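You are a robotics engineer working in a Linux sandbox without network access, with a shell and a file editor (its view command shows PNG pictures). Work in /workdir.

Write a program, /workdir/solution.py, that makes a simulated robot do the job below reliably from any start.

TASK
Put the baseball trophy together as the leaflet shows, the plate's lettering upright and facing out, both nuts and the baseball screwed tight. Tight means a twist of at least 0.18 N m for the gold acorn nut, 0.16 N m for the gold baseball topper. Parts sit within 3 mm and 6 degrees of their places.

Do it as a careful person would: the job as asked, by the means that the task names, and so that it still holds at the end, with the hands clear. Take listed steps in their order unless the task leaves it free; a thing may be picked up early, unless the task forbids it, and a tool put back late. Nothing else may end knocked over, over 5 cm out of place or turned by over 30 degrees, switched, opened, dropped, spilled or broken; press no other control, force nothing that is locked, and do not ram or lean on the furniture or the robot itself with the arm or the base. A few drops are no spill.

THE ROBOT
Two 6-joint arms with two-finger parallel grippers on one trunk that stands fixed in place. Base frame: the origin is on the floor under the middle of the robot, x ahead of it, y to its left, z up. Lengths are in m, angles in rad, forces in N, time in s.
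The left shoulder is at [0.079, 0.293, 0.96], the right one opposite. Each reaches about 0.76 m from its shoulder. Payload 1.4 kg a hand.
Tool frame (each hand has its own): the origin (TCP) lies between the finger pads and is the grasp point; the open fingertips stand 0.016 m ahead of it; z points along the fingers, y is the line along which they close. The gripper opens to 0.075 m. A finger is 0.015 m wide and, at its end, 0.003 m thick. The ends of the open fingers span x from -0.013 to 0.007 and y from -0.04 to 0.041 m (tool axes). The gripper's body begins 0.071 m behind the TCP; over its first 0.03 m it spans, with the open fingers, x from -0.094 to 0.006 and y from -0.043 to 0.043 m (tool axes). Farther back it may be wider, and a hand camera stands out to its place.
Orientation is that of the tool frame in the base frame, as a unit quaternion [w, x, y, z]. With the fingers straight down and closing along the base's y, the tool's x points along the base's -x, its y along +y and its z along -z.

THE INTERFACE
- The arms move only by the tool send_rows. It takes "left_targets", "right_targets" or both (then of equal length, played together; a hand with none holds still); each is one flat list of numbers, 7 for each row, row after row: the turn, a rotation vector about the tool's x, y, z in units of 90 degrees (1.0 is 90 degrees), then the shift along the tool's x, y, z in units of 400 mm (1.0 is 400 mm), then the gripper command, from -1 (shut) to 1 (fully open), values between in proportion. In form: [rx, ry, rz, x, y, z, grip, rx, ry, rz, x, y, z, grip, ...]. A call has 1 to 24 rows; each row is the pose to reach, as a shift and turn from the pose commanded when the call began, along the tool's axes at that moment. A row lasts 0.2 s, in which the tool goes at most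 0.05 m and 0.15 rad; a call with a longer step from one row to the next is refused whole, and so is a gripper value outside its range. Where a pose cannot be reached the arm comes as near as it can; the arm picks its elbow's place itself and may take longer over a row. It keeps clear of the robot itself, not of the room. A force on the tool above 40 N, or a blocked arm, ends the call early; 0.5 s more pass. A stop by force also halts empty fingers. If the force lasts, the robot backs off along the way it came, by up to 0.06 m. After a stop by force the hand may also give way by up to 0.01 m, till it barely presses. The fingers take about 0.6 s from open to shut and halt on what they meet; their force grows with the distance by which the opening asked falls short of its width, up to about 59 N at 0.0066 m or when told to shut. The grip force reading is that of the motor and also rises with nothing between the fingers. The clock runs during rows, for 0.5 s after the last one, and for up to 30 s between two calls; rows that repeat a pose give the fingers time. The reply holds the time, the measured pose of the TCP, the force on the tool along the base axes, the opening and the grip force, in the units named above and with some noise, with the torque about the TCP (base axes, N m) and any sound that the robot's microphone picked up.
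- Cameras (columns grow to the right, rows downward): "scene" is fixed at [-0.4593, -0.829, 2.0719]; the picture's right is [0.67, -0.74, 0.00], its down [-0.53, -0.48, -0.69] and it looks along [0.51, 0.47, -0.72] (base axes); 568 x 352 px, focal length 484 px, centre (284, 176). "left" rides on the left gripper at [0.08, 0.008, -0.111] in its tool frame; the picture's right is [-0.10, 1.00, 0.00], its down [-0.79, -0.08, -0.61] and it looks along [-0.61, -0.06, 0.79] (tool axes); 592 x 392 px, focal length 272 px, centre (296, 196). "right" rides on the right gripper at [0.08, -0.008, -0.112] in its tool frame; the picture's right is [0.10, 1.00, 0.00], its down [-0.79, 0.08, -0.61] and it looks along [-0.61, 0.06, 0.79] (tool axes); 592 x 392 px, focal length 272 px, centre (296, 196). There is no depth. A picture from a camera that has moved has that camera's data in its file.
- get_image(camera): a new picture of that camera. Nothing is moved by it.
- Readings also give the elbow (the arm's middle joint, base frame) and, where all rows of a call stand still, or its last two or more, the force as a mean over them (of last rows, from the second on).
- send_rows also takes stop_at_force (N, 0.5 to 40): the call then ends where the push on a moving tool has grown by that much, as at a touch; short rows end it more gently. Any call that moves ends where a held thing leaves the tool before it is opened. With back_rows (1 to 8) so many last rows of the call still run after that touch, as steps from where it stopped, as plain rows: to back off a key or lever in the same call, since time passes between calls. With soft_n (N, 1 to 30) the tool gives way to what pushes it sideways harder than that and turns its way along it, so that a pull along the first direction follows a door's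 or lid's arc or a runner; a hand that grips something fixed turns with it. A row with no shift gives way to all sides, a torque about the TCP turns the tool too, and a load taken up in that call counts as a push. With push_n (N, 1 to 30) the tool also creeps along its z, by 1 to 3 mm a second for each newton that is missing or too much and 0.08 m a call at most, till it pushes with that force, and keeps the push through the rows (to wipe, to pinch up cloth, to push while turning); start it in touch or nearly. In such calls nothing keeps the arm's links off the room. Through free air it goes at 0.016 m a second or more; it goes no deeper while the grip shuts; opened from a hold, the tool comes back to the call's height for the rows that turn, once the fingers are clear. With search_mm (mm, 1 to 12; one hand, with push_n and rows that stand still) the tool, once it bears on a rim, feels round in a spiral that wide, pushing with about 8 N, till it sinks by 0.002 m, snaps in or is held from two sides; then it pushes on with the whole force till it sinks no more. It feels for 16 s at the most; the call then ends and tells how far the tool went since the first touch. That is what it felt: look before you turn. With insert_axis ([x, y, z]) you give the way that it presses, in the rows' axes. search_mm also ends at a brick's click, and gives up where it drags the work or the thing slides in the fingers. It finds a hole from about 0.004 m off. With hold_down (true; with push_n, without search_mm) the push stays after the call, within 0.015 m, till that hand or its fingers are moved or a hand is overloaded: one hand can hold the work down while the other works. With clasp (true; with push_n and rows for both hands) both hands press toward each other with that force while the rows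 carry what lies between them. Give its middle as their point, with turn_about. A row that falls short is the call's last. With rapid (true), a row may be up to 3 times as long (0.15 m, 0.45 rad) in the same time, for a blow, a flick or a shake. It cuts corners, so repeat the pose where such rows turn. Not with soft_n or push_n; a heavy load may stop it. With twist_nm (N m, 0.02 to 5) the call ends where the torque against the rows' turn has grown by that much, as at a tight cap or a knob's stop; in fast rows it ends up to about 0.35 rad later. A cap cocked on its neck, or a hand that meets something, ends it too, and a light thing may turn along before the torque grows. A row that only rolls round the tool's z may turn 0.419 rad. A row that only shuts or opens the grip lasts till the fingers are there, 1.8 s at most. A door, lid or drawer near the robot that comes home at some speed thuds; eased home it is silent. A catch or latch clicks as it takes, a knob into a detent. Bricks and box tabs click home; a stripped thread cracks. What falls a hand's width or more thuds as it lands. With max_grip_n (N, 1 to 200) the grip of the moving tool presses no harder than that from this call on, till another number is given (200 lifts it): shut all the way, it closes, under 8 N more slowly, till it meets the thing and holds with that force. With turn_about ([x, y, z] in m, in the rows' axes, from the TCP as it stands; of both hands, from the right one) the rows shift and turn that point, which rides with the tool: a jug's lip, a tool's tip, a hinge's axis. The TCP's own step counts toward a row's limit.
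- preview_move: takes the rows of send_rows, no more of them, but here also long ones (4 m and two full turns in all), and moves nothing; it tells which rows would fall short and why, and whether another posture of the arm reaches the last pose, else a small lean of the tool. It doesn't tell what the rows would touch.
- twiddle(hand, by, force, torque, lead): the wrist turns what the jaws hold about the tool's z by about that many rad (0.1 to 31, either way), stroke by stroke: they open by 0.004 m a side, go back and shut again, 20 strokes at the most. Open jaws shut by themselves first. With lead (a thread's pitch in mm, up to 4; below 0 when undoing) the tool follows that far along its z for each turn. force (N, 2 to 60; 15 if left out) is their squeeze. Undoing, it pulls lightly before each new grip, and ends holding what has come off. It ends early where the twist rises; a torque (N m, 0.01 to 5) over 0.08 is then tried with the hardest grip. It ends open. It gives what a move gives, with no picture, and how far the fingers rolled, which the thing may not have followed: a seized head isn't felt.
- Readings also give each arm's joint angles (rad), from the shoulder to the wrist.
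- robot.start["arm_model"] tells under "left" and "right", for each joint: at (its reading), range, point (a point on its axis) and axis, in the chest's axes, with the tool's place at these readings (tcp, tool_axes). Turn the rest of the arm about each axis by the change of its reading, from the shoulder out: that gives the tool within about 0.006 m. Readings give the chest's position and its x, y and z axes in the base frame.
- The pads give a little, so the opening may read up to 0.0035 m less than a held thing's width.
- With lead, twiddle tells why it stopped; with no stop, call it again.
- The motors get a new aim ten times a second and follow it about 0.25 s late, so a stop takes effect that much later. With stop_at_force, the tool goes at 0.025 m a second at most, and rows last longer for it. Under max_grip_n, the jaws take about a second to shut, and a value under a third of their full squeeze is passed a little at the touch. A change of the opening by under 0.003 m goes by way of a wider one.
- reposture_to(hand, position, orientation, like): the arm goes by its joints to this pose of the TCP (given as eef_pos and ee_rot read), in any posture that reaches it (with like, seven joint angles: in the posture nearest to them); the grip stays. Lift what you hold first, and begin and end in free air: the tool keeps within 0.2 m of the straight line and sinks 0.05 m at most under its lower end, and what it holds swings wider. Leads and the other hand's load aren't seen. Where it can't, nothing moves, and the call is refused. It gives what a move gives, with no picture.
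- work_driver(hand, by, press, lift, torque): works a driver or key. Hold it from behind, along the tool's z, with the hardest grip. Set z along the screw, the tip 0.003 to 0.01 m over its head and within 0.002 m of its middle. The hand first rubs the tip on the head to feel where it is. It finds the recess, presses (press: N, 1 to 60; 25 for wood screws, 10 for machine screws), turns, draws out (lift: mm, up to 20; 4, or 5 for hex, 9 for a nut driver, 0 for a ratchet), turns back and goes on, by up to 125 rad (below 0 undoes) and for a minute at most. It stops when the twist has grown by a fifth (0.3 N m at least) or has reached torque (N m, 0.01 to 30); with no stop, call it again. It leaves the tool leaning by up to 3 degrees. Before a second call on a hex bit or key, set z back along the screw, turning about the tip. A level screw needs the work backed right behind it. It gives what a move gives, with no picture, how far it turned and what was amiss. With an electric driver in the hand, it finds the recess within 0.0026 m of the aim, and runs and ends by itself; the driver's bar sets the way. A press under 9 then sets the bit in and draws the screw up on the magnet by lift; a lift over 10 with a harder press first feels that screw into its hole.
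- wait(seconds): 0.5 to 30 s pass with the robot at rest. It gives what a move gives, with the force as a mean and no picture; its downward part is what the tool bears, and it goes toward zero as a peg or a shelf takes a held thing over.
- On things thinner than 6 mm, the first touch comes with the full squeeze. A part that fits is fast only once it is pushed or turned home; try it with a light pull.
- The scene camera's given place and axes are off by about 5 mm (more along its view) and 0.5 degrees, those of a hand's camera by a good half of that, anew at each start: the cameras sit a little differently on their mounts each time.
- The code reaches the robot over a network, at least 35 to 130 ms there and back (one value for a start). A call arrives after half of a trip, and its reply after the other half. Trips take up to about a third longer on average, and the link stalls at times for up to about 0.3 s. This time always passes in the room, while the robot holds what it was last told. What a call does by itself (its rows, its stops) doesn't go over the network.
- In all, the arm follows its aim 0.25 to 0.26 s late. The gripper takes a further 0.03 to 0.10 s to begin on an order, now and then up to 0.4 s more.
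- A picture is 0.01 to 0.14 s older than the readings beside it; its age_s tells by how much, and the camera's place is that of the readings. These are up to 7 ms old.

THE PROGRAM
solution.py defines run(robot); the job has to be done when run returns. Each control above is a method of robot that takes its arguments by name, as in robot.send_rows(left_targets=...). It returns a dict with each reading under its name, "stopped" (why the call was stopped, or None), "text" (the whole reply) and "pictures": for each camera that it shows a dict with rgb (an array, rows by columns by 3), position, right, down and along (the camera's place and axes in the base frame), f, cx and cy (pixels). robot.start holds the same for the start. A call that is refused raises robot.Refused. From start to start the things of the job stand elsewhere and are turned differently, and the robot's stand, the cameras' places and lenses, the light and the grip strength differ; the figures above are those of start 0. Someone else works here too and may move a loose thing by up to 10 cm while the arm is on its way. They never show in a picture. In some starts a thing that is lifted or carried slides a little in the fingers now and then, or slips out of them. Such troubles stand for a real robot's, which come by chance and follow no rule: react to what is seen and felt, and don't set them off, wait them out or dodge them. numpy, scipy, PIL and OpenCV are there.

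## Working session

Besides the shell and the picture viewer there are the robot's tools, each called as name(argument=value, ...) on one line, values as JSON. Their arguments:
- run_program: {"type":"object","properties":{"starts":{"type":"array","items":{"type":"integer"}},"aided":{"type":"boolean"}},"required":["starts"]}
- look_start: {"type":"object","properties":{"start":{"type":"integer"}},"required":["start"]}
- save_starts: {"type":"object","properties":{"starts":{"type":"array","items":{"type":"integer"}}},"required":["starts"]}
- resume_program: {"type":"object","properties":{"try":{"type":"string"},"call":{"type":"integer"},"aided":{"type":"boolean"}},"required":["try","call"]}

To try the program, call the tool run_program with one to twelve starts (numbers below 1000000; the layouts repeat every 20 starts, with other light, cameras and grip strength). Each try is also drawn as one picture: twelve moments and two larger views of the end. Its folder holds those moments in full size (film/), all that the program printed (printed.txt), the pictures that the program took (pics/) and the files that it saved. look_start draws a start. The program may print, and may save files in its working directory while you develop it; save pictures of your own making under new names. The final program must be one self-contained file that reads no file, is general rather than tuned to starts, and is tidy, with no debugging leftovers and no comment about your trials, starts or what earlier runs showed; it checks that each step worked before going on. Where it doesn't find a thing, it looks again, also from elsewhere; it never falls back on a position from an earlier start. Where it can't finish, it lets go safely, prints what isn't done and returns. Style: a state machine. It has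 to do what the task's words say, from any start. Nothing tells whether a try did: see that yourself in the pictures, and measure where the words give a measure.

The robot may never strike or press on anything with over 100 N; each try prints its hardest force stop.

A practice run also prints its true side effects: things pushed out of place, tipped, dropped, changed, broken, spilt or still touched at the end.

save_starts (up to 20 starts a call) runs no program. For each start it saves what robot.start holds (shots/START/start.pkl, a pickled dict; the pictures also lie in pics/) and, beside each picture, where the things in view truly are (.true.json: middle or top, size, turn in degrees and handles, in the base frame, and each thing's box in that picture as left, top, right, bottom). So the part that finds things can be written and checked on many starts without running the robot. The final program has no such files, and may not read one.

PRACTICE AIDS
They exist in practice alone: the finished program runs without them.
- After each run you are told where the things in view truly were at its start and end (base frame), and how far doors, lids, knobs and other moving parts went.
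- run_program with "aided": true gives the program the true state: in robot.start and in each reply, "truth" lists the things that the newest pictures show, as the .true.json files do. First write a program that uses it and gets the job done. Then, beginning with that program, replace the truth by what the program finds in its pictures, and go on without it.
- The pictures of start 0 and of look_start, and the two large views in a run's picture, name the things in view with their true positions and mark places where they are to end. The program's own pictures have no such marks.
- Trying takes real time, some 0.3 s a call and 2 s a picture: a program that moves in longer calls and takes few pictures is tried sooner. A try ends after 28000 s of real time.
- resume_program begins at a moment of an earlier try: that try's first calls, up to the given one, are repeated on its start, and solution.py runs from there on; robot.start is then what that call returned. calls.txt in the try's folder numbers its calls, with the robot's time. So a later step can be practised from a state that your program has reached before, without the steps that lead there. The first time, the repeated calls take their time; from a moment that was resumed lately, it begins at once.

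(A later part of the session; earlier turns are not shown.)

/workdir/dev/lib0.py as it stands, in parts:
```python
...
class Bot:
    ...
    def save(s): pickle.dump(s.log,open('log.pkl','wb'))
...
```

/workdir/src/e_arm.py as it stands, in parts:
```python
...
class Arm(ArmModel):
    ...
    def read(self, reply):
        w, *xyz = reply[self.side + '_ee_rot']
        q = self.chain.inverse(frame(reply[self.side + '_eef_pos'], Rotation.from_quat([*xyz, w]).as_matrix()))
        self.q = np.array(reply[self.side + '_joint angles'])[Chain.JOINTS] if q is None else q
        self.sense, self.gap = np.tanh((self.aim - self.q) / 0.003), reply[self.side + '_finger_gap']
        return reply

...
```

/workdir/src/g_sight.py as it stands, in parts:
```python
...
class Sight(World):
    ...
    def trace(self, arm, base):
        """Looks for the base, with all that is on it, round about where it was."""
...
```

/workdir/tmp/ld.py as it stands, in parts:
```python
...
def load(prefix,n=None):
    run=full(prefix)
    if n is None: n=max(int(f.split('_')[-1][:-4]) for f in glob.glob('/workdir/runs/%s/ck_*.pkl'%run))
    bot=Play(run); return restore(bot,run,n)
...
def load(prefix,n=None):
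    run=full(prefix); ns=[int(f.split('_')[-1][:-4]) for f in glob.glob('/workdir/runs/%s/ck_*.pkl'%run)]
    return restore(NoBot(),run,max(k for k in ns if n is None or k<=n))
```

run_program(starts=[124,126,128,129,133,134,136,137,139,141,142,143])

```text
start 124: the program ran to its end; ended at 1372 s after 692 calls; force stops 0; side effects: none; picture: runs/054_start124/film.png
truly, at the start (base frame, m): lettered plate middle [0.444, 0.198, 0.744], turned -109.0 degrees; gold foot ring middle [0.625, 0.123, 0.728], turned 15.0 degrees; red column middle [0.505, 0.387, 0.762], turned -172.0 degrees; gold foot ring middle [0.508, -0.28, 0.728], turned 22.0 degrees; red column middle [0.433, -0.165, 0.762], turned 106.0 degrees; marble top slab middle [0.428, -0.444, 0.733], turned 28.0 degrees; gold acorn nut middle [0.468, 0.065, 0.74], turned -103.0 degrees; gold acorn nut middle [0.615, -0.241, 0.74], turned 86.0 degrees; gold baseball topper middle [0.653, 0.277, 0.763], turned -91.0 degrees; slotted block middle [0.444, 0.198, 0.726], turned -109.0 degrees
truly, at the end (base frame, m): lettered plate middle [0.336, -0.186, 0.766], turned -93.0 degrees; gold foot ring middle [0.373, -0.249, 0.752], turned 17.0 degrees; red column middle [0.372, -0.25, 0.802], turned 111.0 degrees; gold foot ring middle [0.378, -0.125, 0.752], turned 35.0 degrees; red column middle [0.378, -0.126, 0.802], turned 104.0 degrees; marble top slab middle [0.376, -0.188, 0.858], turned 88.0 degrees; gold acorn nut middle [0.378, -0.126, 0.877], turned -163.0 degrees; gold baseball topper middle [0.376, -0.188, 0.9], turned -167.0 degrees; marble trophy base middle [0.366, -0.187, 0.796], turned -93.0 degrees; folded grey jeans middle [0.586, 0.713, 0.76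], turned -92.0 degrees
Trouble: the ring is not where it should be
The trophy is together.

start 126: the program ran to its end; ended at 1265 s after 612 calls; force stops 0; side effects: none; picture: runs/054_start126/film.png
truly, at the start (base frame, m): lettered plate middle [0.376, 0.044, 0.744], turned -105.0 degrees; gold foot ring middle [0.438, -0.021, 0.728], turned 51.0 degrees; red column middle [0.358, -0.124, 0.762], turned 50.0 degrees; gold foot ring middle [0.401, -0.376, 0.728], turned 16.0 degrees; red column middle [0.636, -0.521, 0.762], turned 116.0 degrees; marble top slab middle [0.303, -0.478, 0.733], turned -106.0 degrees; gold acorn nut middle [0.543, 0.156, 0.74], turned -82.0 degrees; gold acorn nut middle [0.467, -0.544, 0.74], turned -157.0 degrees; gold baseball topper middle [0.586, 0.073, 0.763], turned -118.0 degrees; slotted block middle [0.376, 0.044, 0.726], turned -105.0 degrees; marble trophy base middle [0.468, -0.198, 0.796], turned -93.0 degrees
truly, at the end (base frame, m): lettered plate middle [0.308, -0.156, 0.766], turned -97.0 degrees; gold foot ring middle [0.341, -0.221, 0.752], turned 20.0 degrees; red column middle [0.355, -0.097, 0.802], turned 26.0 degrees; gold foot ring middle [0.355, -0.098, 0.752], turned 21.0 degrees; red column middle [0.34, -0.221, 0.802], turned 126.0 degrees; marble top slab middle [0.347, -0.16, 0.858], turned -97.0 degrees; gold acorn nut middle [0.341, -0.222, 0.877], turned 124.0 degrees; gold baseball topper middle [0.347, -0.16, 0.9], turned -140.0 degrees; folded grey jeans middle [0.515, 0.572, 0.76], turned -92.0 degrees; folded grey jeans middle [0.523, 0.573, 0.733], turned -95.0 degrees
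Trouble: the nut is not where it should be
The trophy is together.

start 128: the program ran to its end; ended at 1347 s after 652 calls; force stops 0; side effects: none; picture: runs/054_start128/film.png
truly, at the start (base frame, m): lettered plate middle [0.523, 0.175, 0.744], turned -99.0 degrees; gold foot ring middle [0.599, 0.087, 0.728], turned 80.0 degrees; red column middle [0.702, 0.078, 0.762], turned -112.0 degrees; gold foot ring middle [0.622, -0.299, 0.728], turned 32.0 degrees; red column middle [0.515, -0.424, 0.762], turned 3.0 degrees; marble top slab middle [0.427, -0.329, 0.733], turned 64.0 degrees; gold acorn nut middle [0.414, 0.162, 0.74], turned -139.0 degrees; gold acorn nut middle [0.446, -0.477, 0.74], turned 162.0 degrees; gold baseball topper middle [0.407, -0.048, 0.763], turned 71.0 degrees; slotted block middle [0.523, 0.175, 0.726], turned -99.0 degrees; marble trophy base middle [0.575, -0.092, 0.796], turned -93.0 degrees
truly, at the end (base frame, m): lettered plate middle [0.358, -0.182, 0.766], turned -93.0 degrees; gold foot ring middle [0.394, -0.246, 0.752], turned 3.0 degrees; red column middle [0.395, -0.247, 0.802], turned -174.0 degrees; gold foot ring middle [0.402, -0.122, 0.752], turned 59.0 degrees; red column middle [0.402, -0.121, 0.802], turned 62.0 degrees; marble top slab middle [0.398, -0.183, 0.858], turned 87.0 degrees; gold acorn nut middle [0.395, -0.246, 0.877], turned 160.0 degrees; gold acorn nut middle [0.402, -0.122, 0.877], turned 162.0 degrees; gold baseball topper middle [0.398, -0.183, 0.9], turned 24.0 degrees; marble trophy base middle [0.388, -0.184, 0.796], turned -93.0 degrees
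The trophy is together.

start 129: the program ran to its end; ended at 1403 s after 713 calls; force stops 0; side effects: none; picture: runs/054_start129/film.png
truly, at the start (base frame, m): lettered plate middle [0.473, 0.212, 0.744], turned -125.0 degrees; gold foot ring middle [0.518, 0.109, 0.728], turned 38.0 degrees; red column middle [0.665, 0.196, 0.762], turned 8.0 degrees; gold foot ring middle [0.483, -0.181, 0.728], turned 47.0 degrees; red column middle [0.391, -0.121, 0.762], turned -72.0 degrees; marble top slab middle [0.489, -0.419, 0.733], turned -80.0 degrees; gold acorn nut middle [0.585, 0.379, 0.74], turned 9.0 degrees; gold acorn nut middle [0.576, -0.315, 0.74], turned -91.0 degrees; gold baseball topper middle [0.45, 0.078, 0.763], turned 49.0 degrees; slotted block middle [0.473, 0.212, 0.726], turned -125.0 degrees; marble trophy base middle [0.575, -0.021, 0.796], turned -93.0 degrees
truly, at the end (base frame, m): lettered plate middle [0.393, -0.217, 0.766], turned -116.0 degrees; gold foot ring middle [0.401, -0.291, 0.752], turned -33.0 degrees; red column middle [0.402, -0.29, 0.802], turned -98.0 degrees; gold foot ring middle [0.457, -0.179, 0.752], turned 0.0 degrees; red column middle [0.456, -0.179, 0.802], turned -129.0 degrees; marble top slab middle [0.429, -0.235, 0.858], turned -116.0 degrees; gold acorn nut middle [0.456, -0.18, 0.877], turned 127.0 degrees; gold baseball topper middle [0.429, -0.235, 0.9], turned -38.0 degrees; marble trophy base middle [0.42, -0.231, 0.796], turned -116.0 degrees
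Trouble: the base is not where it should be
Trouble: the base is not where it should be
The trophy is together.

start 133: the program ran to its end; ended at 1371 s after 689 calls; force stops 0; side effects: none; picture: runs/054_start133/film.png
truly, at the start (base frame, m): lettered plate middle [0.43, 0.02, 0.744], turned -124.0 degrees; gold foot ring middle [0.554, 0.126, 0.728], turned 21.0 degrees; red column middle [0.736, 0.123, 0.762], turned 53.0 degrees; gold foot ring middle [0.561, -0.292, 0.728], turned 52.0 degrees; red column middle [0.358, -0.255, 0.762], turned 61.0 degrees; marble top slab middle [0.494, -0.359, 0.733], turned -58.0 degrees; gold acorn nut middle [0.513, 0.066, 0.74], turned -63.0 degrees; gold acorn nut middle [0.644, -0.325, 0.74], turned 10.0 degrees; gold baseball topper middle [0.486, 0.313, 0.763], turned 172.0 degrees; slotted block middle [0.43, 0.02, 0.726], turned -124.0 degrees; marble trophy base middle [0.575, -0.092, 0.796], turned -93.0 degrees
truly, at the end (base frame, m): lettered plate middle [0.352, -0.219, 0.766], turned -94.0 degrees; gold foot ring middle [0.386, -0.285, 0.752], turned -43.0 degrees; red column middle [0.385, -0.285, 0.802], turned -10.0 degrees; gold foot ring middle [0.397, -0.16, 0.752], turned -43.0 degrees; red column middle [0.397, -0.16, 0.802], turned 40.0 degrees; marble top slab middle [0.392, -0.221, 0.858], turned -95.0 degrees; gold acorn nut middle [0.397, -0.161, 0.877], turned -139.0 degrees; gold baseball topper middle [0.392, -0.221, 0.9], turned 91.0 degrees; marble trophy base middle [0.382, -0.221, 0.796], turned -95.0 degrees
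The trophy is together.

start 134: the program ran to its end; ended at 1183 s after 585 calls; force stops 0; side effects: none; picture: runs/054_start134/film.png
truly, at the start (base frame, m): lettered plate middle [0.38, -0.01, 0.744], turned -125.0 degrees; gold foot ring middle [0.468, 0.027, 0.728], turned 58.0 degrees; red column middle [0.582, 0.138, 0.762], turned 50.0 degrees; gold foot ring middle [0.488, -0.342, 0.728], turned 34.0 degrees; red column middle [0.547, -0.401, 0.762], turned -170.0 degrees; marble top slab middle [0.385, -0.443, 0.733], turned -86.0 degrees; gold acorn nut middle [0.58, 0.024, 0.74], turned 67.0 degrees; gold acorn nut middle [0.574, -0.458, 0.74], turned 153.0 degrees; gold baseball topper middle [0.441, 0.284, 0.763], turned 88.0 degrees; slotted block middle [0.38, -0.01, 0.726], turned -125.0 degrees; marble trophy base middle [0.504, -0.162, 0.796], turned -93.0 degrees
truly, at the end (base frame, m): lettered plate middle [0.316, -0.182, 0.766], turned -94.0 degrees; gold foot ring middle [0.351, -0.246, 0.752], turned -96.0 degrees; red column middle [0.351, -0.246, 0.802], turned 15.0 degrees; gold foot ring middle [0.36, -0.122, 0.752], turned -33.0 degrees; red column middle [0.36, -0.123, 0.802], turned 139.0 degrees; marble top slab middle [0.355, -0.183, 0.858], turned -95.0 degrees; gold acorn nut middle [0.351, -0.246, 0.877], turned 12.0 degrees; gold acorn nut middle [0.36, -0.122, 0.877], turned -88.0 degrees; gold baseball topper middle [0.355, -0.183, 0.9], turned 39.0 degrees; folded grey jeans middle [0.55, 0.607, 0.76], turned -92.0 degrees; folded grey jeans middle [0.558, 0.608, 0.733], turned -95.0 degrees; marble trophy base middle [0.346, -0.183, 0.796], turned -94.0 degrees
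Trouble: the slab is not where it should be
Trouble: the topper is not where it should be
The trophy is together.

start 136: the program ran to its end; ended at 1196 s after 563 calls; force stops 0; side effects: none; picture: runs/054_start136/film.png
truly, at the start (base frame, m): lettered plate middle [0.286, -0.038, 0.744], turned -67.0 degrees; gold foot ring middle [0.383, 0.056, 0.728], turned 62.0 degrees; red column middle [0.5, -0.027, 0.762], turned 62.0 degrees; gold foot ring middle [0.46, -0.351, 0.728], turned 31.0 degrees; red column middle [0.331, -0.389, 0.762], turned -89.0 degrees; marble top slab middle [0.412, -0.507, 0.733], turned -95.0 degrees; gold acorn nut middle [0.554, 0.052, 0.74], turned 52.0 degrees; gold acorn nut middle [0.302, -0.296, 0.74], turned -144.0 degrees; gold baseball topper middle [0.498, 0.228, 0.763], turned -95.0 degrees; slotted block middle [0.286, -0.038, 0.726], turned -67.0 degrees; marble trophy base middle [0.433, -0.162, 0.796], turned -93.0 degrees; leaflet middle [0.713, -0.184, 0.853], turned -95.0 degrees
truly, at the end (base frame, m): lettered plate middle [0.338, -0.202, 0.766], turned -85.0 degrees; gold foot ring middle [0.383, -0.261, 0.752], turned 78.0 degrees; red column middle [0.382, -0.261, 0.802], turned -83.0 degrees; gold foot ring middle [0.372, -0.138, 0.752], turned 51.0 degrees; red column middle [0.372, -0.137, 0.802], turned -70.0 degrees; marble top slab middle [0.377, -0.198, 0.858], turned -85.0 degrees; gold acorn nut middle [0.383, -0.261, 0.877], turned -2.0 degrees; gold acorn nut middle [0.372, -0.138, 0.877], turned -87.0 degrees; gold baseball topper middle [0.377, -0.198, 0.9], turned -163.0 degrees; folded grey jeans middle [0.48, 0.607, 0.76], turned -92.0 degrees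; folded grey jeans middle [0.488, 0.608, 0.733], turned -95.0 degrees; marble trophy base middle [0.367, -0.2, 0.796], turned -85.0 degrees
The trophy is together.

start 137: the program ran to its end; ended at 1451 s after 764 calls; force stops 0; side effects: none; picture: runs/054_start137/film.png
truly, at the start (base frame, m): lettered plate middle [0.446, -0.048, 0.744], turned -63.0 degrees; gold foot ring middle [0.558, -0.02, 0.728], turned 47.0 degrees; red column middle [0.522, 0.107, 0.762], turned -49.0 degrees; gold foot ring middle [0.527, -0.403, 0.728], turned 62.0 degrees; red column middle [0.615, -0.46, 0.762], turned 98.0 degrees; marble top slab middle [0.416, -0.479, 0.733], turned 51.0 degrees; gold acorn nut middle [0.491, 0.052, 0.74], turned 115.0 degrees; gold acorn nut middle [0.709, -0.659, 0.74], turned 83.0 degrees; gold baseball topper middle [0.41, -0.182, 0.763], turned 134.0 degrees; marble trophy base middle [0.575, -0.233, 0.796], turned -93.0 degrees; slotted block middle [0.446, -0.048, 0.726], turned -63.0 degrees; folded grey jeans middle [0.621, 0.537, 0.76], turned -92.0 degrees; folded grey jeans middle [0.629, 0.537, 0.733], turned -95.0 degrees
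truly, at the end (base frame, m): lettered plate middle [0.373, -0.259, 0.766], turned -94.0 degrees; gold foot ring middle [0.408, -0.324, 0.752], turned -3.0 degrees; red column middle [0.407, -0.325, 0.802], turned -110.0 degrees; gold foot ring middle [0.417, -0.2, 0.752], turned 11.0 degrees; red column middle [0.417, -0.201, 0.802], turned 125.0 degrees; marble top slab middle [0.412, -0.263, 0.858], turned 85.0 degrees; gold acorn nut middle [0.417, -0.201, 0.877], turned 41.0 degrees; gold acorn nut middle [0.408, -0.325, 0.877], turned 50.0 degrees; gold baseball topper middle [0.412, -0.263, 0.9], turned 115.0 degrees; marble trophy base middle [0.403, -0.262, 0.796], turned -94.0 degrees; folded grey jeans middle [0.621, 0.537, 0.76], turned -92.0 degrees
Trouble: the right arm stopped in row 10 (right hand): the held thing left the tool; the commanded pose is now the measured one
The trophy is together.

start 139: the program ran to its end; ended at 1353 s after 702 calls; force stops 0; side effects: none; picture: runs/054_start139/film.png
truly, at the start (base frame, m): lettered plate middle [0.428, 0.035, 0.744], turned -111.0 degrees; gold foot ring middle [0.525, 0.085, 0.728], turned 28.0 degrees; red column middle [0.373, -0.11, 0.762], turned 147.0 degrees; gold foot ring middle [0.458, -0.289, 0.728], turned 49.0 degrees; red column middle [0.642, -0.384, 0.762], turned 17.0 degrees; marble top slab middle [0.573, -0.432, 0.733], turned -42.0 degrees; gold acorn nut middle [0.621, 0.078, 0.74], turned 96.0 degrees; gold acorn nut middle [0.457, -0.448, 0.74], turned 152.0 degrees; gold baseball topper middle [0.556, 0.167, 0.763], turned -32.0 degrees; marble trophy base middle [0.539, -0.127, 0.796], turned -93.0 degrees; folded grey jeans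 middle [0.586, 0.643, 0.76], turned -92.0 degrees; slotted block middle [0.428, 0.035, 0.726], turned -111.0 degrees; folded grey jeans middle [0.594, 0.644, 0.733], turned -95.0 degrees
truly, at the end (base frame, m): lettered plate middle [0.323, -0.161, 0.766], turned -93.0 degrees; gold foot ring middle [0.361, -0.225, 0.752], turned -19.0 degrees; red column middle [0.365, -0.1, 0.802], turned 113.0 degrees; gold foot ring middle [0.366, -0.101, 0.752], turned 61.0 degrees; red column middle [0.36, -0.224, 0.802], turned 14.0 degrees; marble top slab middle [0.363, -0.163, 0.858], turned 88.0 degrees; gold acorn nut middle [0.361, -0.225, 0.877], turned -74.0 degrees; gold acorn nut middle [0.366, -0.101, 0.877], turned 155.0 degrees; gold baseball topper middle [0.363, -0.163, 0.9], turned -96.0 degrees; folded grey jeans middle [0.586, 0.643, 0.76], turned -92.0 degrees
Trouble: the plate does not go on
The trophy is together.

start 141: the program ran to its end; ended at 1367 s after 667 calls; force stops 0; side effects: none; picture: runs/054_start141/film.png
truly, at the start (base frame, m): lettered plate middle [0.565, 0.189, 0.744], turned -100.0 degrees; gold foot ring middle [0.639, 0.144, 0.728], turned 49.0 degrees; red column middle [0.767, 0.2, 0.762], turned 161.0 degrees; gold foot ring middle [0.459, -0.218, 0.728], turned 74.0 degrees; red column middle [0.564, -0.294, 0.762], turned -96.0 degrees; marble top slab middle [0.485, -0.413, 0.733], turned 175.0 degrees; gold acorn nut middle [0.513, 0.3, 0.74], turned 53.0 degrees; gold acorn nut middle [0.668, -0.272, 0.74], turned -39.0 degrees; gold baseball topper middle [0.455, 0.112, 0.763], turned -143.0 degrees; slotted block middle [0.565, 0.189, 0.726], turned -100.0 degrees
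truly, at the end (base frame, m): lettered plate middle [0.393, -0.193, 0.766], turned -94.0 degrees; gold foot ring middle [0.43, -0.256, 0.752], turned -38.0 degrees; red column middle [0.43, -0.257, 0.802], turned 97.0 degrees; gold foot ring middle [0.437, -0.133, 0.752], turned 56.0 degrees; red column middle [0.438, -0.132, 0.802], turned 171.0 degrees; marble top slab middle [0.433, -0.194, 0.858], turned -94.0 degrees; gold acorn nut middle [0.429, -0.257, 0.877], turned 11.0 degrees; gold baseball topper middle [0.433, -0.194, 0.9], turned 170.0 degrees; marble trophy base middle [0.423, -0.194, 0.796], turned -93.0 degrees
The trophy is together.

start 142: the program ran to its end; ended at 1357 s after 673 calls; force stops 0; side effects: none; picture: runs/054_start142/film.png
truly, at the start (base frame, m): lettered plate middle [0.395, 0.182, 0.744], turned -93.0 degrees; gold foot ring middle [0.55, 0.197, 0.728], turned 13.0 degrees; red column middle [0.609, 0.155, 0.762], turned 140.0 degrees; gold foot ring middle [0.544, -0.179, 0.728], turned 35.0 degrees; red column middle [0.411, -0.41, 0.762], turned 146.0 degrees; marble top slab middle [0.479, -0.308, 0.733], turned -47.0 degrees; gold acorn nut middle [0.41, 0.305, 0.74], turned -108.0 degrees; gold acorn nut middle [0.375, -0.147, 0.74], turned 104.0 degrees; gold baseball topper middle [0.418, 0.418, 0.763], turned -67.0 degrees; slotted block middle [0.395, 0.182, 0.726], turned -93.0 degrees; marble trophy base middle [0.504, -0.021, 0.796], turned -93.0 degrees
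truly, at the end (base frame, m): lettered plate middle [0.302, -0.148, 0.766], turned -98.0 degrees; gold foot ring middle [0.333, -0.215, 0.752], turned -71.0 degrees; red column middle [0.332, -0.215, 0.802], turned 57.0 degrees; gold foot ring middle [0.351, -0.093, 0.752], turned -66.0 degrees; red column middle [0.351, -0.091, 0.802], turned 168.0 degrees; marble top slab middle [0.342, -0.153, 0.858], turned -99.0 degrees; gold acorn nut middle [0.333, -0.215, 0.877], turned 140.0 degrees; gold acorn nut middle [0.351, -0.092, 0.877], turned 36.0 degrees; gold baseball topper middle [0.342, -0.153, 0.9], turned 179.0 degrees
Trouble: the nut is not where it should be
The trophy is together.

start 143: the program ran to its end; ended at 1349 s after 687 calls; force stops 0; side effects: none; picture: runs/054_start143/film.png
truly, at the start (base frame, m): lettered plate middle [0.471, 0.112, 0.744], turned -85.0 degrees; gold foot ring middle [0.632, 0.106, 0.728], turned 60.0 degrees; red column middle [0.431, -0.005, 0.762], turned -175.0 degrees; gold foot ring middle [0.485, -0.258, 0.728], turned 58.0 degrees; red column middle [0.436, -0.311, 0.762], turned -30.0 degrees; marble top slab middle [0.532, -0.466, 0.733], turned 86.0 degrees; gold acorn nut middle [0.596, 0.228, 0.74], turned -159.0 degrees; gold acorn nut middle [0.383, -0.204, 0.74], turned 95.0 degrees; gold baseball topper middle [0.447, 0.243, 0.763], turned -135.0 degrees; slotted block middle [0.471, 0.112, 0.726], turned -85.0 degrees; marble trophy base middle [0.575, -0.092, 0.796], turned -93.0 degrees
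truly, at the end (base frame, m): lettered plate middle [0.333, -0.168, 0.766], turned -105.0 degrees; gold foot ring middle [0.387, -0.118, 0.752], turned 58.0 degrees; red column middle [0.387, -0.118, 0.802], turned -32.0 degrees; marble top slab middle [0.371, -0.177, 0.858], turned 76.0 degrees; gold acorn nut middle [0.357, -0.238, 0.877], turned 66.0 degrees; gold acorn nut middle [0.387, -0.118, 0.877], turned 54.0 degrees; gold baseball topper middle [0.371, -0.177, 0.9], turned -148.0 degrees
Trouble: the plate is not where it should be
The trophy is together.
```

```bash
cd /workdir; ls runs/054_start124 runs/054_start124/film; python - <<'E'
import glob,numpy as np
from PIL import Image, ImageDraw
ims=[]
for r in sorted(glob.glob('/workdir/runs/054_*')):
    f=sorted(glob.glob(r+'/pics/*.png'))[-1]
    im=Image.open(f).convert('RGB').rotate(180).resize((500,331)); ImageDraw.Draw(im).text((5,5),r[-3:]+' '+f.split('/')[-1],fill=(255,255,0)); ims.append(np.array(im))
Image.fromarray(np.vstack([np.hstack(ims[i:i+3]) for i in range(0,12,3)])).save('/workdir/tmp/v.png')
print(Image.open('/workdir/runs/054_start124/film.png').size)
E
```

```text
runs/054_start124:
calls.txt
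film
film.png
pics
printed.txt
solution.py

runs/054_start124/film:
00_0s.png
01_37s.png
02_85s.png
03_128s.png
04_210s.png
05_301s.png
06_464s.png
07_649s.png
08_806s.png
09_949s.png
10_1177s.png
11_1372s.png
(1280, 1000)
```

View /workdir/tmp/v.png

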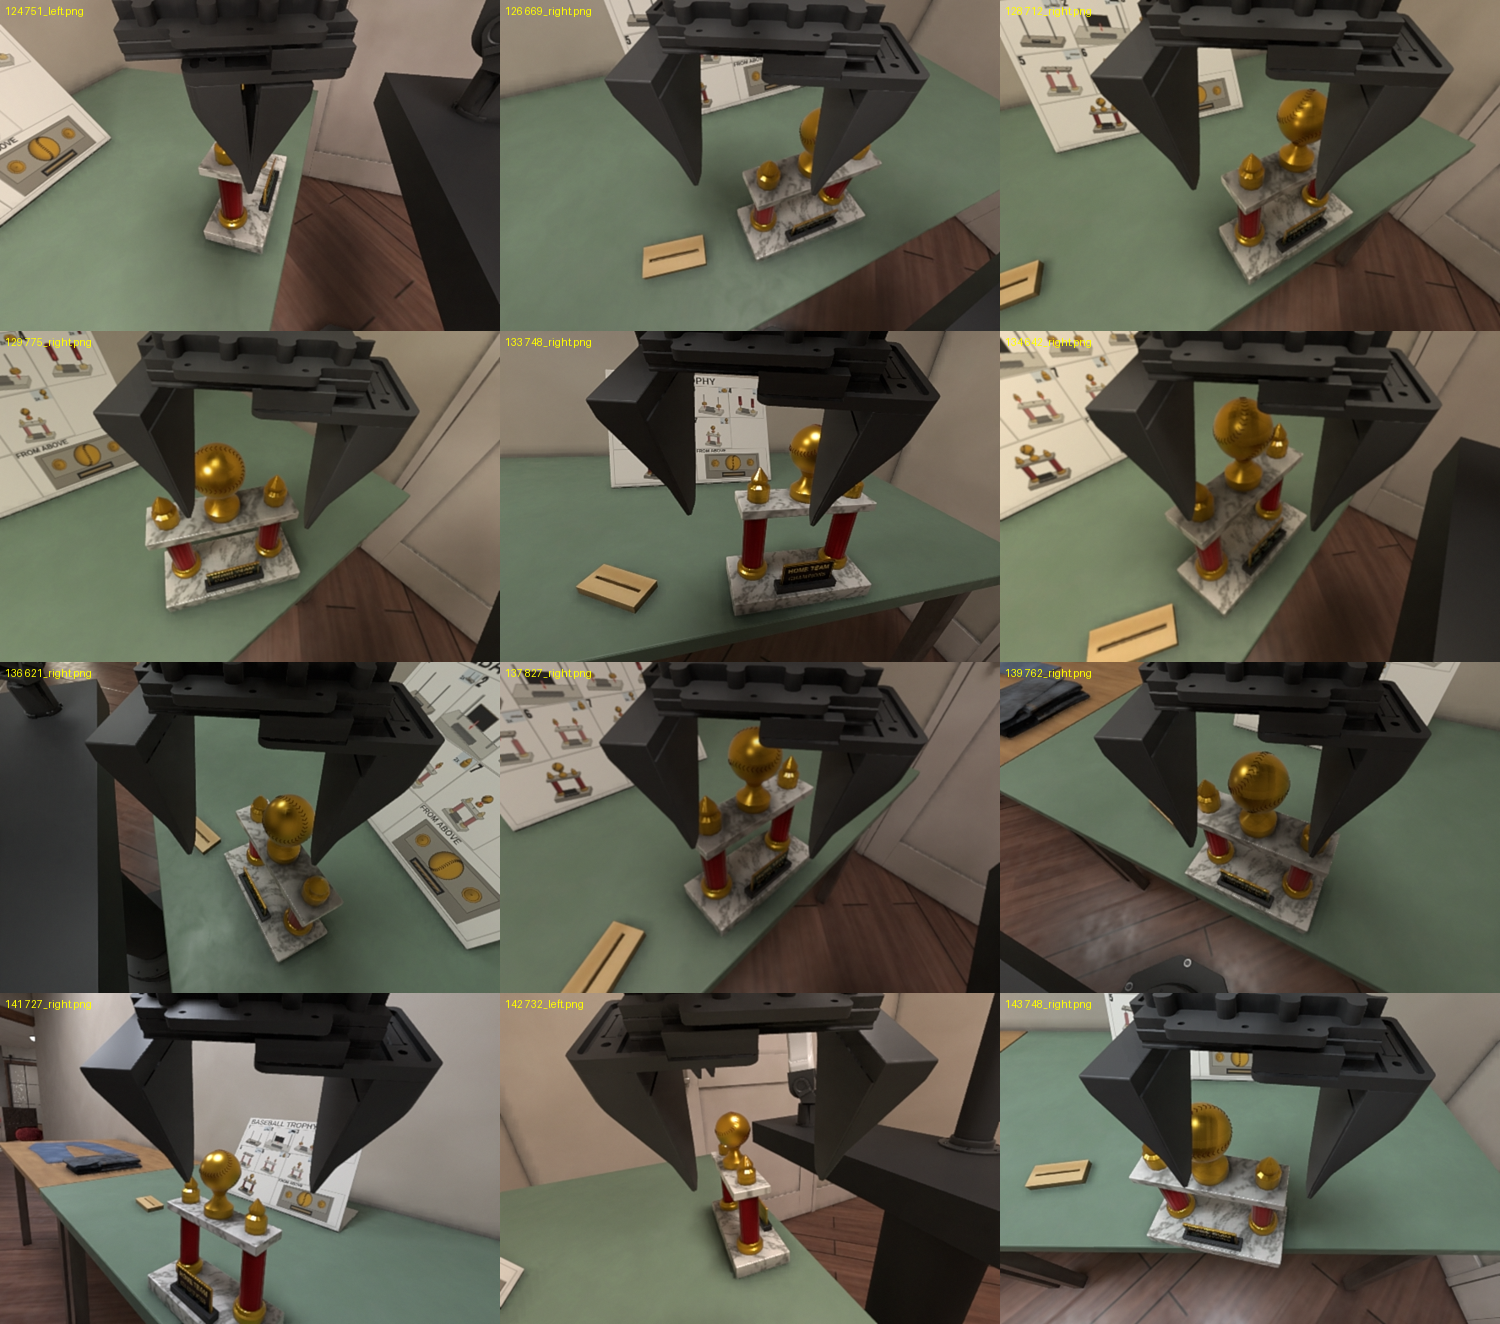

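View /workdir/runs/054_start129/film.png

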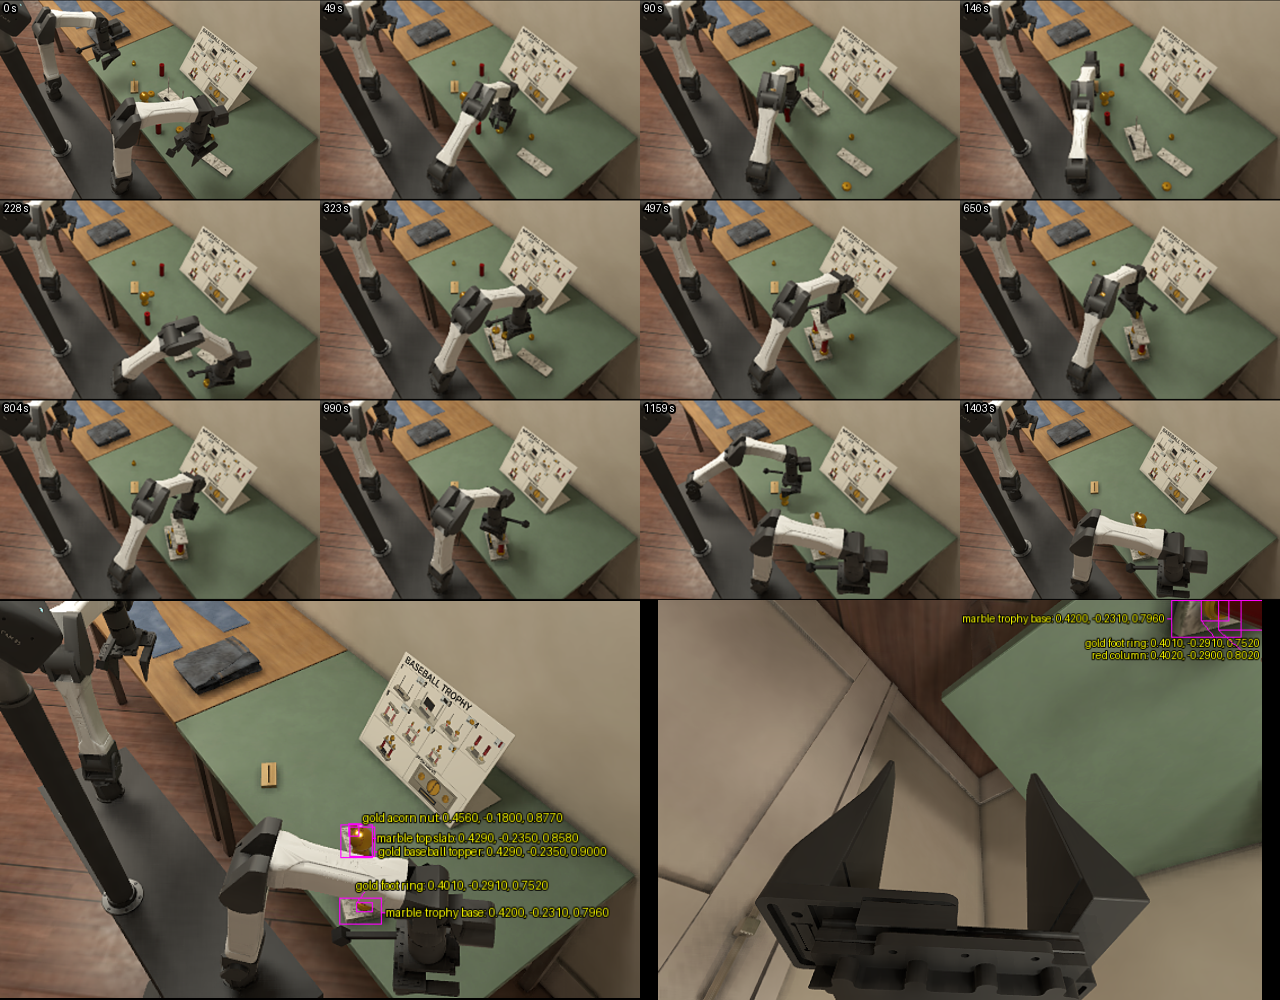

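```bash
cd /workdir; grep -n reposture runs/054_start137/calls.txt | tr '\n' ';'; echo; python - <<'E'
import glob,json,numpy as np
from PIL import Image, ImageDraw
def pics(s): return sorted(glob.glob('/workdir/runs/054_start%d/pics/*.png'%s))[3:]
def calls(s): return [l.split() for l in open('/workdir/runs/054_start%d/calls.txt'%s) if l[0].isdigit()]
for s,lo,hi in ((139,10,75),(137,85,125)):
    c=[x for x in calls(s) if x[-1]=='get_image']; p=pics(s); print(s,len(c),len(p))
    print(' | '.join('%d:%s %s'%(i,c[i][0],np.round(json.load(open(p[i][:-3]+'json'))['position'],2)) for i in range(lo,hi)))
E
```

```text
1:1 0.8 s reposture_to;3:3 3.9 s reposture_to;15:15 20.5 s reposture_to;27:27 40.0 s reposture_to;266:266 395.8 s reposture_to;287:287 433.0 s reposture_to;360:360 549.3 s reposture_to;364:364 557.4 s reposture_to;379:379 578.8 s reposture_to;537:537 927.0 s reposture_to;663:663 1225.4 s reposture_to;745:745 1425.0 s reposture_to;
139 190 190
10:30 [ 0.31 -0.15  0.94] | 11:32 [ 0.31 -0.15  0.91] | 12:37 [ 0.31 -0.15  0.93] | 13:39 [ 0.28 -0.37  0.92] | 14:44 [ 0.28 -0.37  0.93] | 15:47 [ 0.51 -0.25  0.87] | 16:49 [ 0.51 -0.25  0.83] | 17:55 [ 0.48 -0.25  0.82] | 18:57 [ 0.46 -0.26  0.82] | 19:59 [ 0.43 -0.26  0.82] | 20:61 [ 0.4  -0.27  0.82] | 21:63 [ 0.38 -0.27  0.82] | 22:65 [ 0.35 -0.28  0.82] | 23:67 [ 0.33 -0.29  0.82] | 24:71 [ 0.33 -0.29  0.86] | 25:77 [0.49 0.15 0.87] | 26:79 [0.48 0.15 0.84] | 27:83 [0.48 0.15 0.82] | 28:85 [0.48 0.15 0.86] | 29:88 [ 0.33 -0.03  0.87] | 30:92 [ 0.34 -0.04  0.86] | 31:94 [ 0.34 -0.04  0.86] | 32:96 [ 0.34 -0.04  0.86] | 33:100 [ 0.34 -0.04  0.87] | 34:102 [ 0.34 -0.04  0.86] | 35:104 [ 0.34 -0.04  0.87] | 36:106 [ 0.34 -0.04  0.87] | 37:110 [ 0.34 -0.04  0.87] | 38:113 [ 0.34 -0.04  0.87] | 39:115 [ 0.34 -0.04  0.87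] | 40:117 [ 0.34 -0.04  0.86] | 41:119 [ 0.34 -0.04  0.87] | 42:121 [ 0.34 -0.04  0.87] | 43:123 [ 0.34 -0.04  0.87] | 44:125 [ 0.34 -0.04  0.87] | 45:127 [ 0.34 -0.04  0.87] | 46:129 [ 0.34 -0.04  0.86] | 47:131 [ 0.34 -0.04  0.87] | 48:135 [ 0.34 -0.04  0.87] | 49:137 [ 0.34 -0.04  0.87] | 50:139 [ 0.34 -0.04  0.87] | 51:143 [ 0.34 -0.04  0.87] | 52:147 [ 0.34 -0.04  0.87] | 53:151 [ 0.34 -0.04  0.87] | 54:155 [ 0.34 -0.04  0.87] | 55:157 [ 0.34 -0.04  0.87] | 56:160 [ 0.34 -0.04  0.86] | 57:162 [ 0.34 -0.04  0.87] | 58:166 [ 0.34 -0.04  0.87] | 59:170 [ 0.34 -0.04  0.87] | 60:172 [ 0.34 -0.04  0.86] | 61:174 [ 0.34 -0.04  0.87] | 62:178 [ 0.34 -0.04  0.87] | 63:180 [ 0.34 -0.04  0.87] | 64:182 [ 0.34 -0.04  0.87] | 65:184 [ 0.34 -0.04  0.87] | 66:187 [ 0.34 -0.04  0.87] | 67:189 [ 0.34 -0.04  0.86] | 68:192 [ 0.34 -0.04  0.9 ] | 69:194 [ 0.34 -0.04  0.88] | 70:198 [ 0.34 -0.04  0.87] | 71:201 [ 0.34 -0.04  0.87] | 72:203 [ 0.34 -0.04  0.86] | 73:207 [ 0.34 -0.04  0.89] | 74:209 [0.28 0.03 1.01]
137 192 192
85:271 [0.44 0.17 0.89] | 86:277 [0.44 0.17 0.9 ] | 87:279 [0.34 0.01 0.9 ] | 88:284 [0.34 0.01 0.91] | 89:290 [ 0.3  -0.12  0.94] | 90:292 [ 0.29 -0.12  0.9 ] | 91:298 [ 0.29 -0.12  0.92] | 92:300 [ 0.32 -0.33  1.05] | 93:304 [ 0.32 -0.33  1.04] | 94:306 [ 0.32 -0.33  1.03] | 95:310 [ 0.31 -0.33  0.96] | 96:313 [ 0.33 -0.38  0.85] | 97:315 [ 0.33 -0.39  0.81] | 98:322 [ 0.33 -0.39  0.84] | 99:324 [ 0.51 -0.53  0.83] | 100:329 [ 0.51 -0.52  0.85] | 101:331 [ 0.49 -0.3   0.81] | 102:333 [ 0.49 -0.3   0.78] | 103:358 [ 0.56 -0.4   0.8 ] | 104:362 [0.32 0.37 0.99] | 105:366 [ 0.22 -0.35  1.04] | 106:368 [ 0.3  -0.63  1.05] | 107:370 [ 0.48 -0.53  0.85] | 108:372 [ 0.48 -0.53  0.82] | 109:377 [ 0.48 -0.53  0.83] | 110:381 [ 0.38 -0.52  0.85] | 111:383 [ 0.46 -0.5   0.87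] | 112:385 [ 0.46 -0.5   0.83] | 113:391 [ 0.46 -0.5   0.85] | 114:393 [ 0.33 -0.45  0.85] | 115:398 [ 0.32 -0.46  0.86] | 116:400 [ 0.36 -0.55  0.91] | 117:402 [ 0.36 -0.55  0.88] | 118:408 [ 0.36 -0.55  0.9 ] | 119:410 [ 0.32 -0.26  1.02] | 120:414 [ 0.32 -0.26  1.01] | 121:418 [ 0.32 -0.26  1.02] | 122:420 [ 0.32 -0.26  1.  ] | 123:424 [ 0.32 -0.27  1.02] | 124:427 [ 0.4  -0.02  0.86]
```

```bash
cd /workdir; python - <<'E'
import glob,json,numpy as np
from PIL import Image, ImageDraw
def pics(s): return sorted(glob.glob('/workdir/runs/054_start%d/pics/*.png'%s))[3:]
ims=[]
for s,i,crop in ((139,28,1),(139,31,1),(139,32,1),(139,40,1),(139,56,1),(139,67,1),(139,72,1),(139,73,1),(137,109,0),(137,110,0),(124,-2,0),(124,-3,0)):
    im=Image.open(pics(s)[i]).convert('RGB').rotate(180)
    if crop: im=im.crop((146,130,446,329))
    im=im.resize((500,331),Image.LANCZOS); ImageDraw.Draw(im).text((5,5),'%d %d'%(s,i),fill=(255,255,0)); ims.append(np.array(im))
Image.fromarray(np.vstack([np.hstack(ims[i:i+3]) for i in range(0,12,3)])).save('/workdir/tmp/v.png')
E
```

```text
(no output)
```

View /workdir/tmp/v.png

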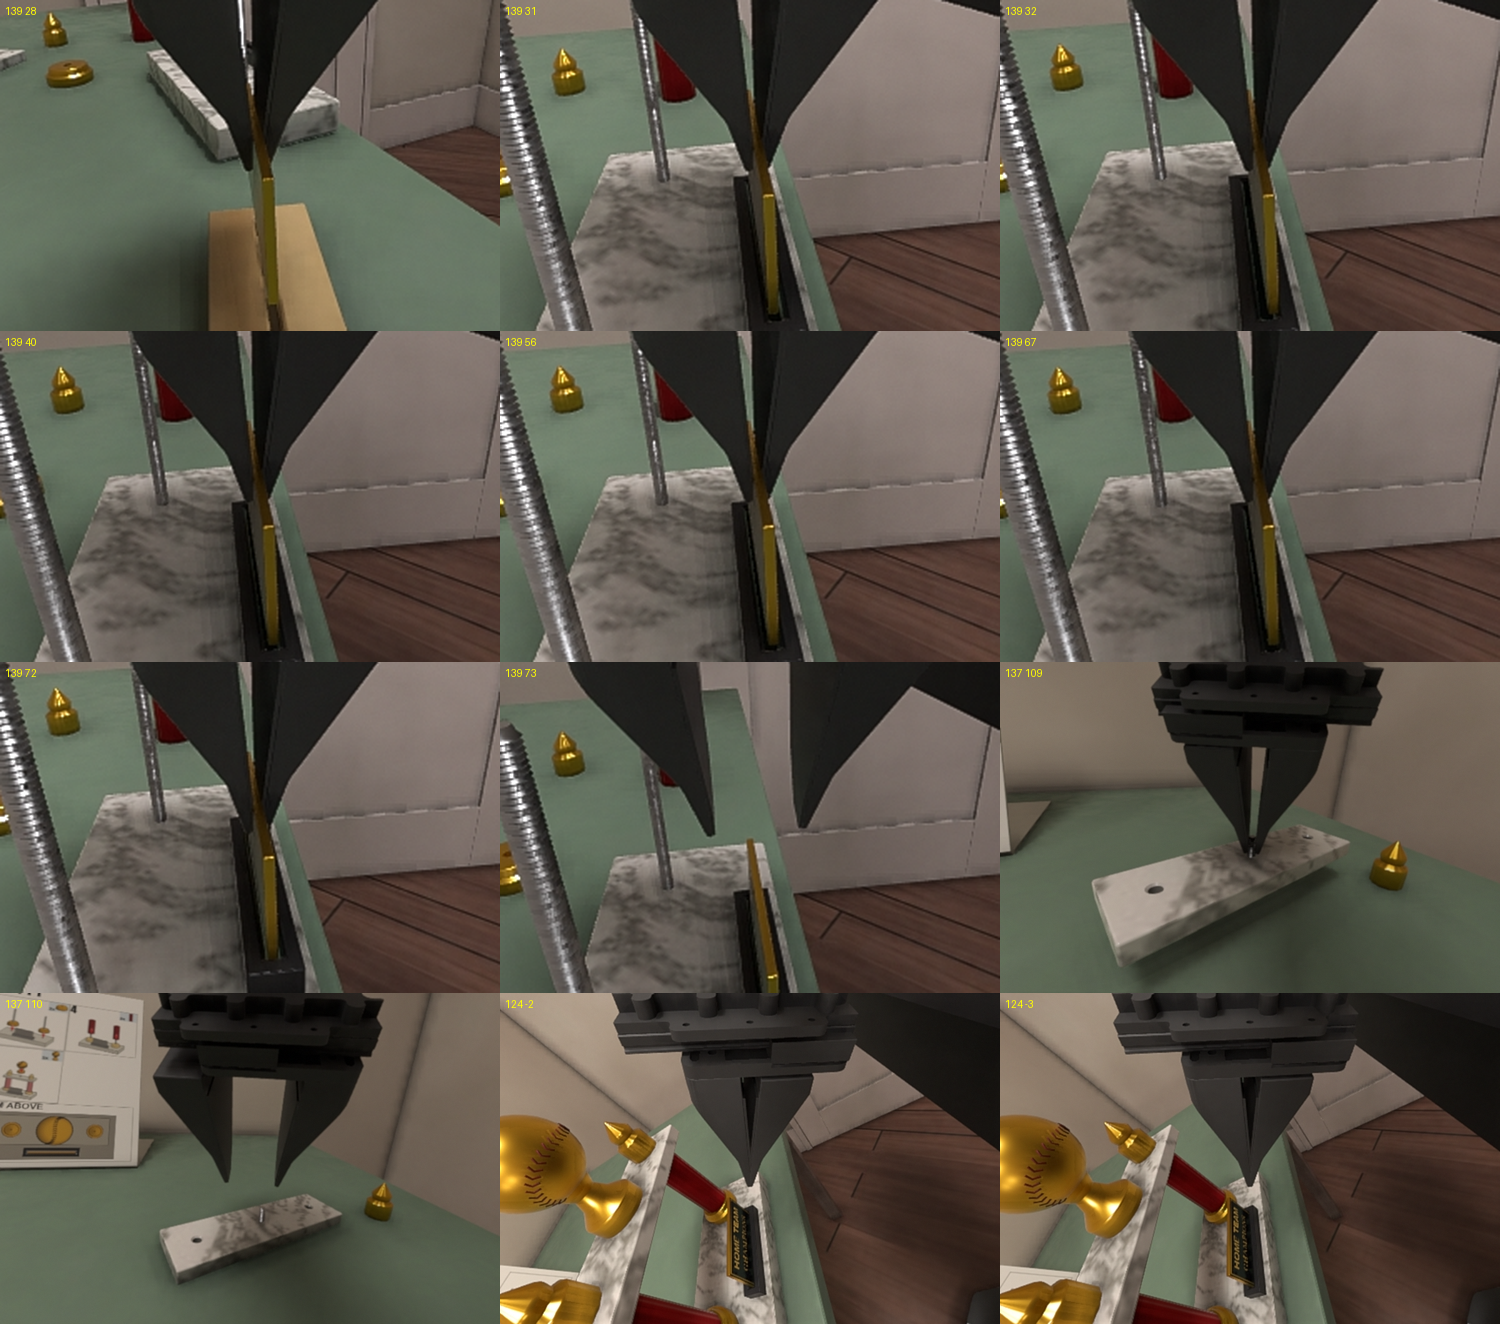

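```bash
cd /workdir; python - <<'E'
import glob,re
for r in sorted(glob.glob('/workdir/runs/0[345]*/trace.txt')):
    run=r.split('/')[-2]; tr=open(r).read()
    blocks=re.split(r'(?m)^(?=== \d+ fetch)',tr)
    for b in blocks[1:]:
        head=b.split('\n')[0]
        slip='left the tool' in b
        if (' slab ' in head and 'tilt 0' not in head and 'rake' not in head) or slip:
            held=re.findall(r'held (\[.*?\]) (\[.*?\])',b); g=re.findall(r'(follow . err \[.*?\]).*\n\d+ grip gap (\S+ \S+)',b)
            print(run,head[3:62],'SLIP'*slip,g[:1],[h[0] for h in held[:2]])
E
```

```text
030_start22 283 fetch slab left [ 0.34 -0.26] tilt 40 ferry [0.34 0.52]  [('follow l err [-2.9  0.9  1.1]', '5.0 53.7')] ['[12.9 -0.  26.8]']
031_start22 472 fetch slab left [ 0.4  -0.26] tilt 40 ferry [0.5 0.3]  [] []
031_start22 501 fetch slab left [ 0.4  -0.26] tilt 46 ferry [0.5 0.3] SLIP [('follow l err [-0.5  0.5  1.2]', '4.8 53.9')] ['[15.5  0.1 23.7]']
031_start22 520 fetch slab left [ 0.39 -0.25] tilt 40 ferry [0.5 0.3]  [('follow l err [-2.4  0.   1.9]', '4.9 54.1')] ['[13.6  0.  25.8]', '[13.5  0.1 25.5]']
031_start22 676 fetch nut right [ 0.38 -0.15] tilt 0 mount [ 0.35 -0.06 SLIP [('follow r err [-2.2  1.2 -1.3]', '25.6 53.9')] ['[-3.   0.1 15.8]', '[-2.9  0.1 15.9]']
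038_start42 349 fetch slab left [ 0.4  -0.26] tilt 40 ferry [0.5  0.28]  [('follow l err [-1.6  1.2  1.6]', '4.9 53.6')] ['[13.1  0.  26. ]', '[13.  0. 26.]']
040_start57 335 fetch slab right [ 0.42 -0.47] tilt 33 lay_ready [ 0.64  [('follow r err [-0.4 -0.3 -0.1]', '5.1 57.4')] ['[13.   0.2 26.4]', '[13.   0.2 26.4]']
041_start57 335 fetch slab right [ 0.42 -0.47] tilt 33 lay_ready [ 0.64  [('follow r err [-0.6 -0.2 -0.1]', '4.8 57.1')] ['[12.8  0.1 26.4]', '[12.9  0.2 26.4]']
041_start57 393 fetch slab right [ 0.6 -0.6] tilt 33 ferry [ 0.44 -0.52  [('follow r err [-0.8 -0.2  0.9]', '4.8 56.9')] ['[13.2  0.1 26.9]', '[13.   0.1 26.5]']
042_start62 234 fetch slab left [ 0.4  -0.26] tilt 40 ferry [0.5  0.28]  [('follow l err [-2.1  0.   0. ]', '4.6 53.9')] ['[13.9  0.  25. ]', '[18.6  0.2 30.3]']
042_start73 243 fetch ring right [0.55 0.13] tilt 40 ferry [ 0.4 -0.5] SLIP [] []
042_start77 299 fetch slab right [ 0.42 -0.47] tilt 33 lay_ready [ 0.63  [('follow r err [-0.7 -0.2  0.3]', '4.8 57.2')] ['[13.8  0.1 25.4]', '[13.8  0.2 25.4]']
042_start77 349 fetch slab right [ 0.59 -0.6 ] tilt 33 ferry [ 0.44 -0.  [('follow r err [-1.9  1.7 -0.4]', '5.0 57.0')] ['[12.5  0.2 26.2]', '[12.5  0.2 26.1]']
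042_start97 276 fetch slab right [ 0.41 -0.47] tilt 33 lay_ready [ 0.63  [('follow r err [-2.1 -0.8  1. ]', '4.8 56.8')] ['[12.5  0.1 26.4]', '[12.5  0.1 26.5]']
042_start97 329 fetch slab right [ 0.59 -0.6 ] tilt 33 ferry [ 0.44 -0.  [('follow r err [0.7 1.8 1.1]', '4.9 56.9')] ['[12.9  0.1 26. ]', '[12.8  0.1 25.8]']
048_start62 262 fetch slab left [ 0.4  -0.26] tilt 40 ferry [0.5  0.28]  [('follow l err [-0.9  0.6  2.5]', '4.8 53.7')] ['[14. -0. 26.]', '[15.8  0.1 28. ]']
048_start70 25 fetch slab right [ 0.38 -0.24] tilt 0 ferry [ 0.44 -0.4  SLIP [('follow r err [-0.7  0.5 -0. ]', '4.8 59.5')] ['[-1.9  0.  28. ]']
052_start117 277 fetch slab right [ 0.42 -0.47] tilt 33 lay_ready [ 0.63  [('follow r err [-2.  -0.9 -0.3]', '4.8 57.2')] ['[12.9  0.1 25.9]', '[16.5  0.1 31.9]']
052_start117 331 fetch slab right [ 0.59 -0.6 ] tilt 33 ferry [ 0.44 -0. SLIP [('follow r err [-0.6  0.4  1.2]', '4.8 56.9')] ['[12.1  0.1 27.5]']
```

```bash
cd /workdir; cmp solution.py bak/built_054.py && echo unchanged; grep -n -i -E "truth|open\(|pickle|debug|trial|TODO|layout|imwrite|\.save" solution.py; grep -n "print(" solution.py
```

```text
unchanged
1790:            print(f'Trouble: {mishap}')
2073:        print(f'Not seen in its place: {unseen}' if unseen else 'The trophy is together.')
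2090:        print('Not done: ' + (', '.join(step.kind for step in STEPS if step not in self.done) or 'the last look'))
```

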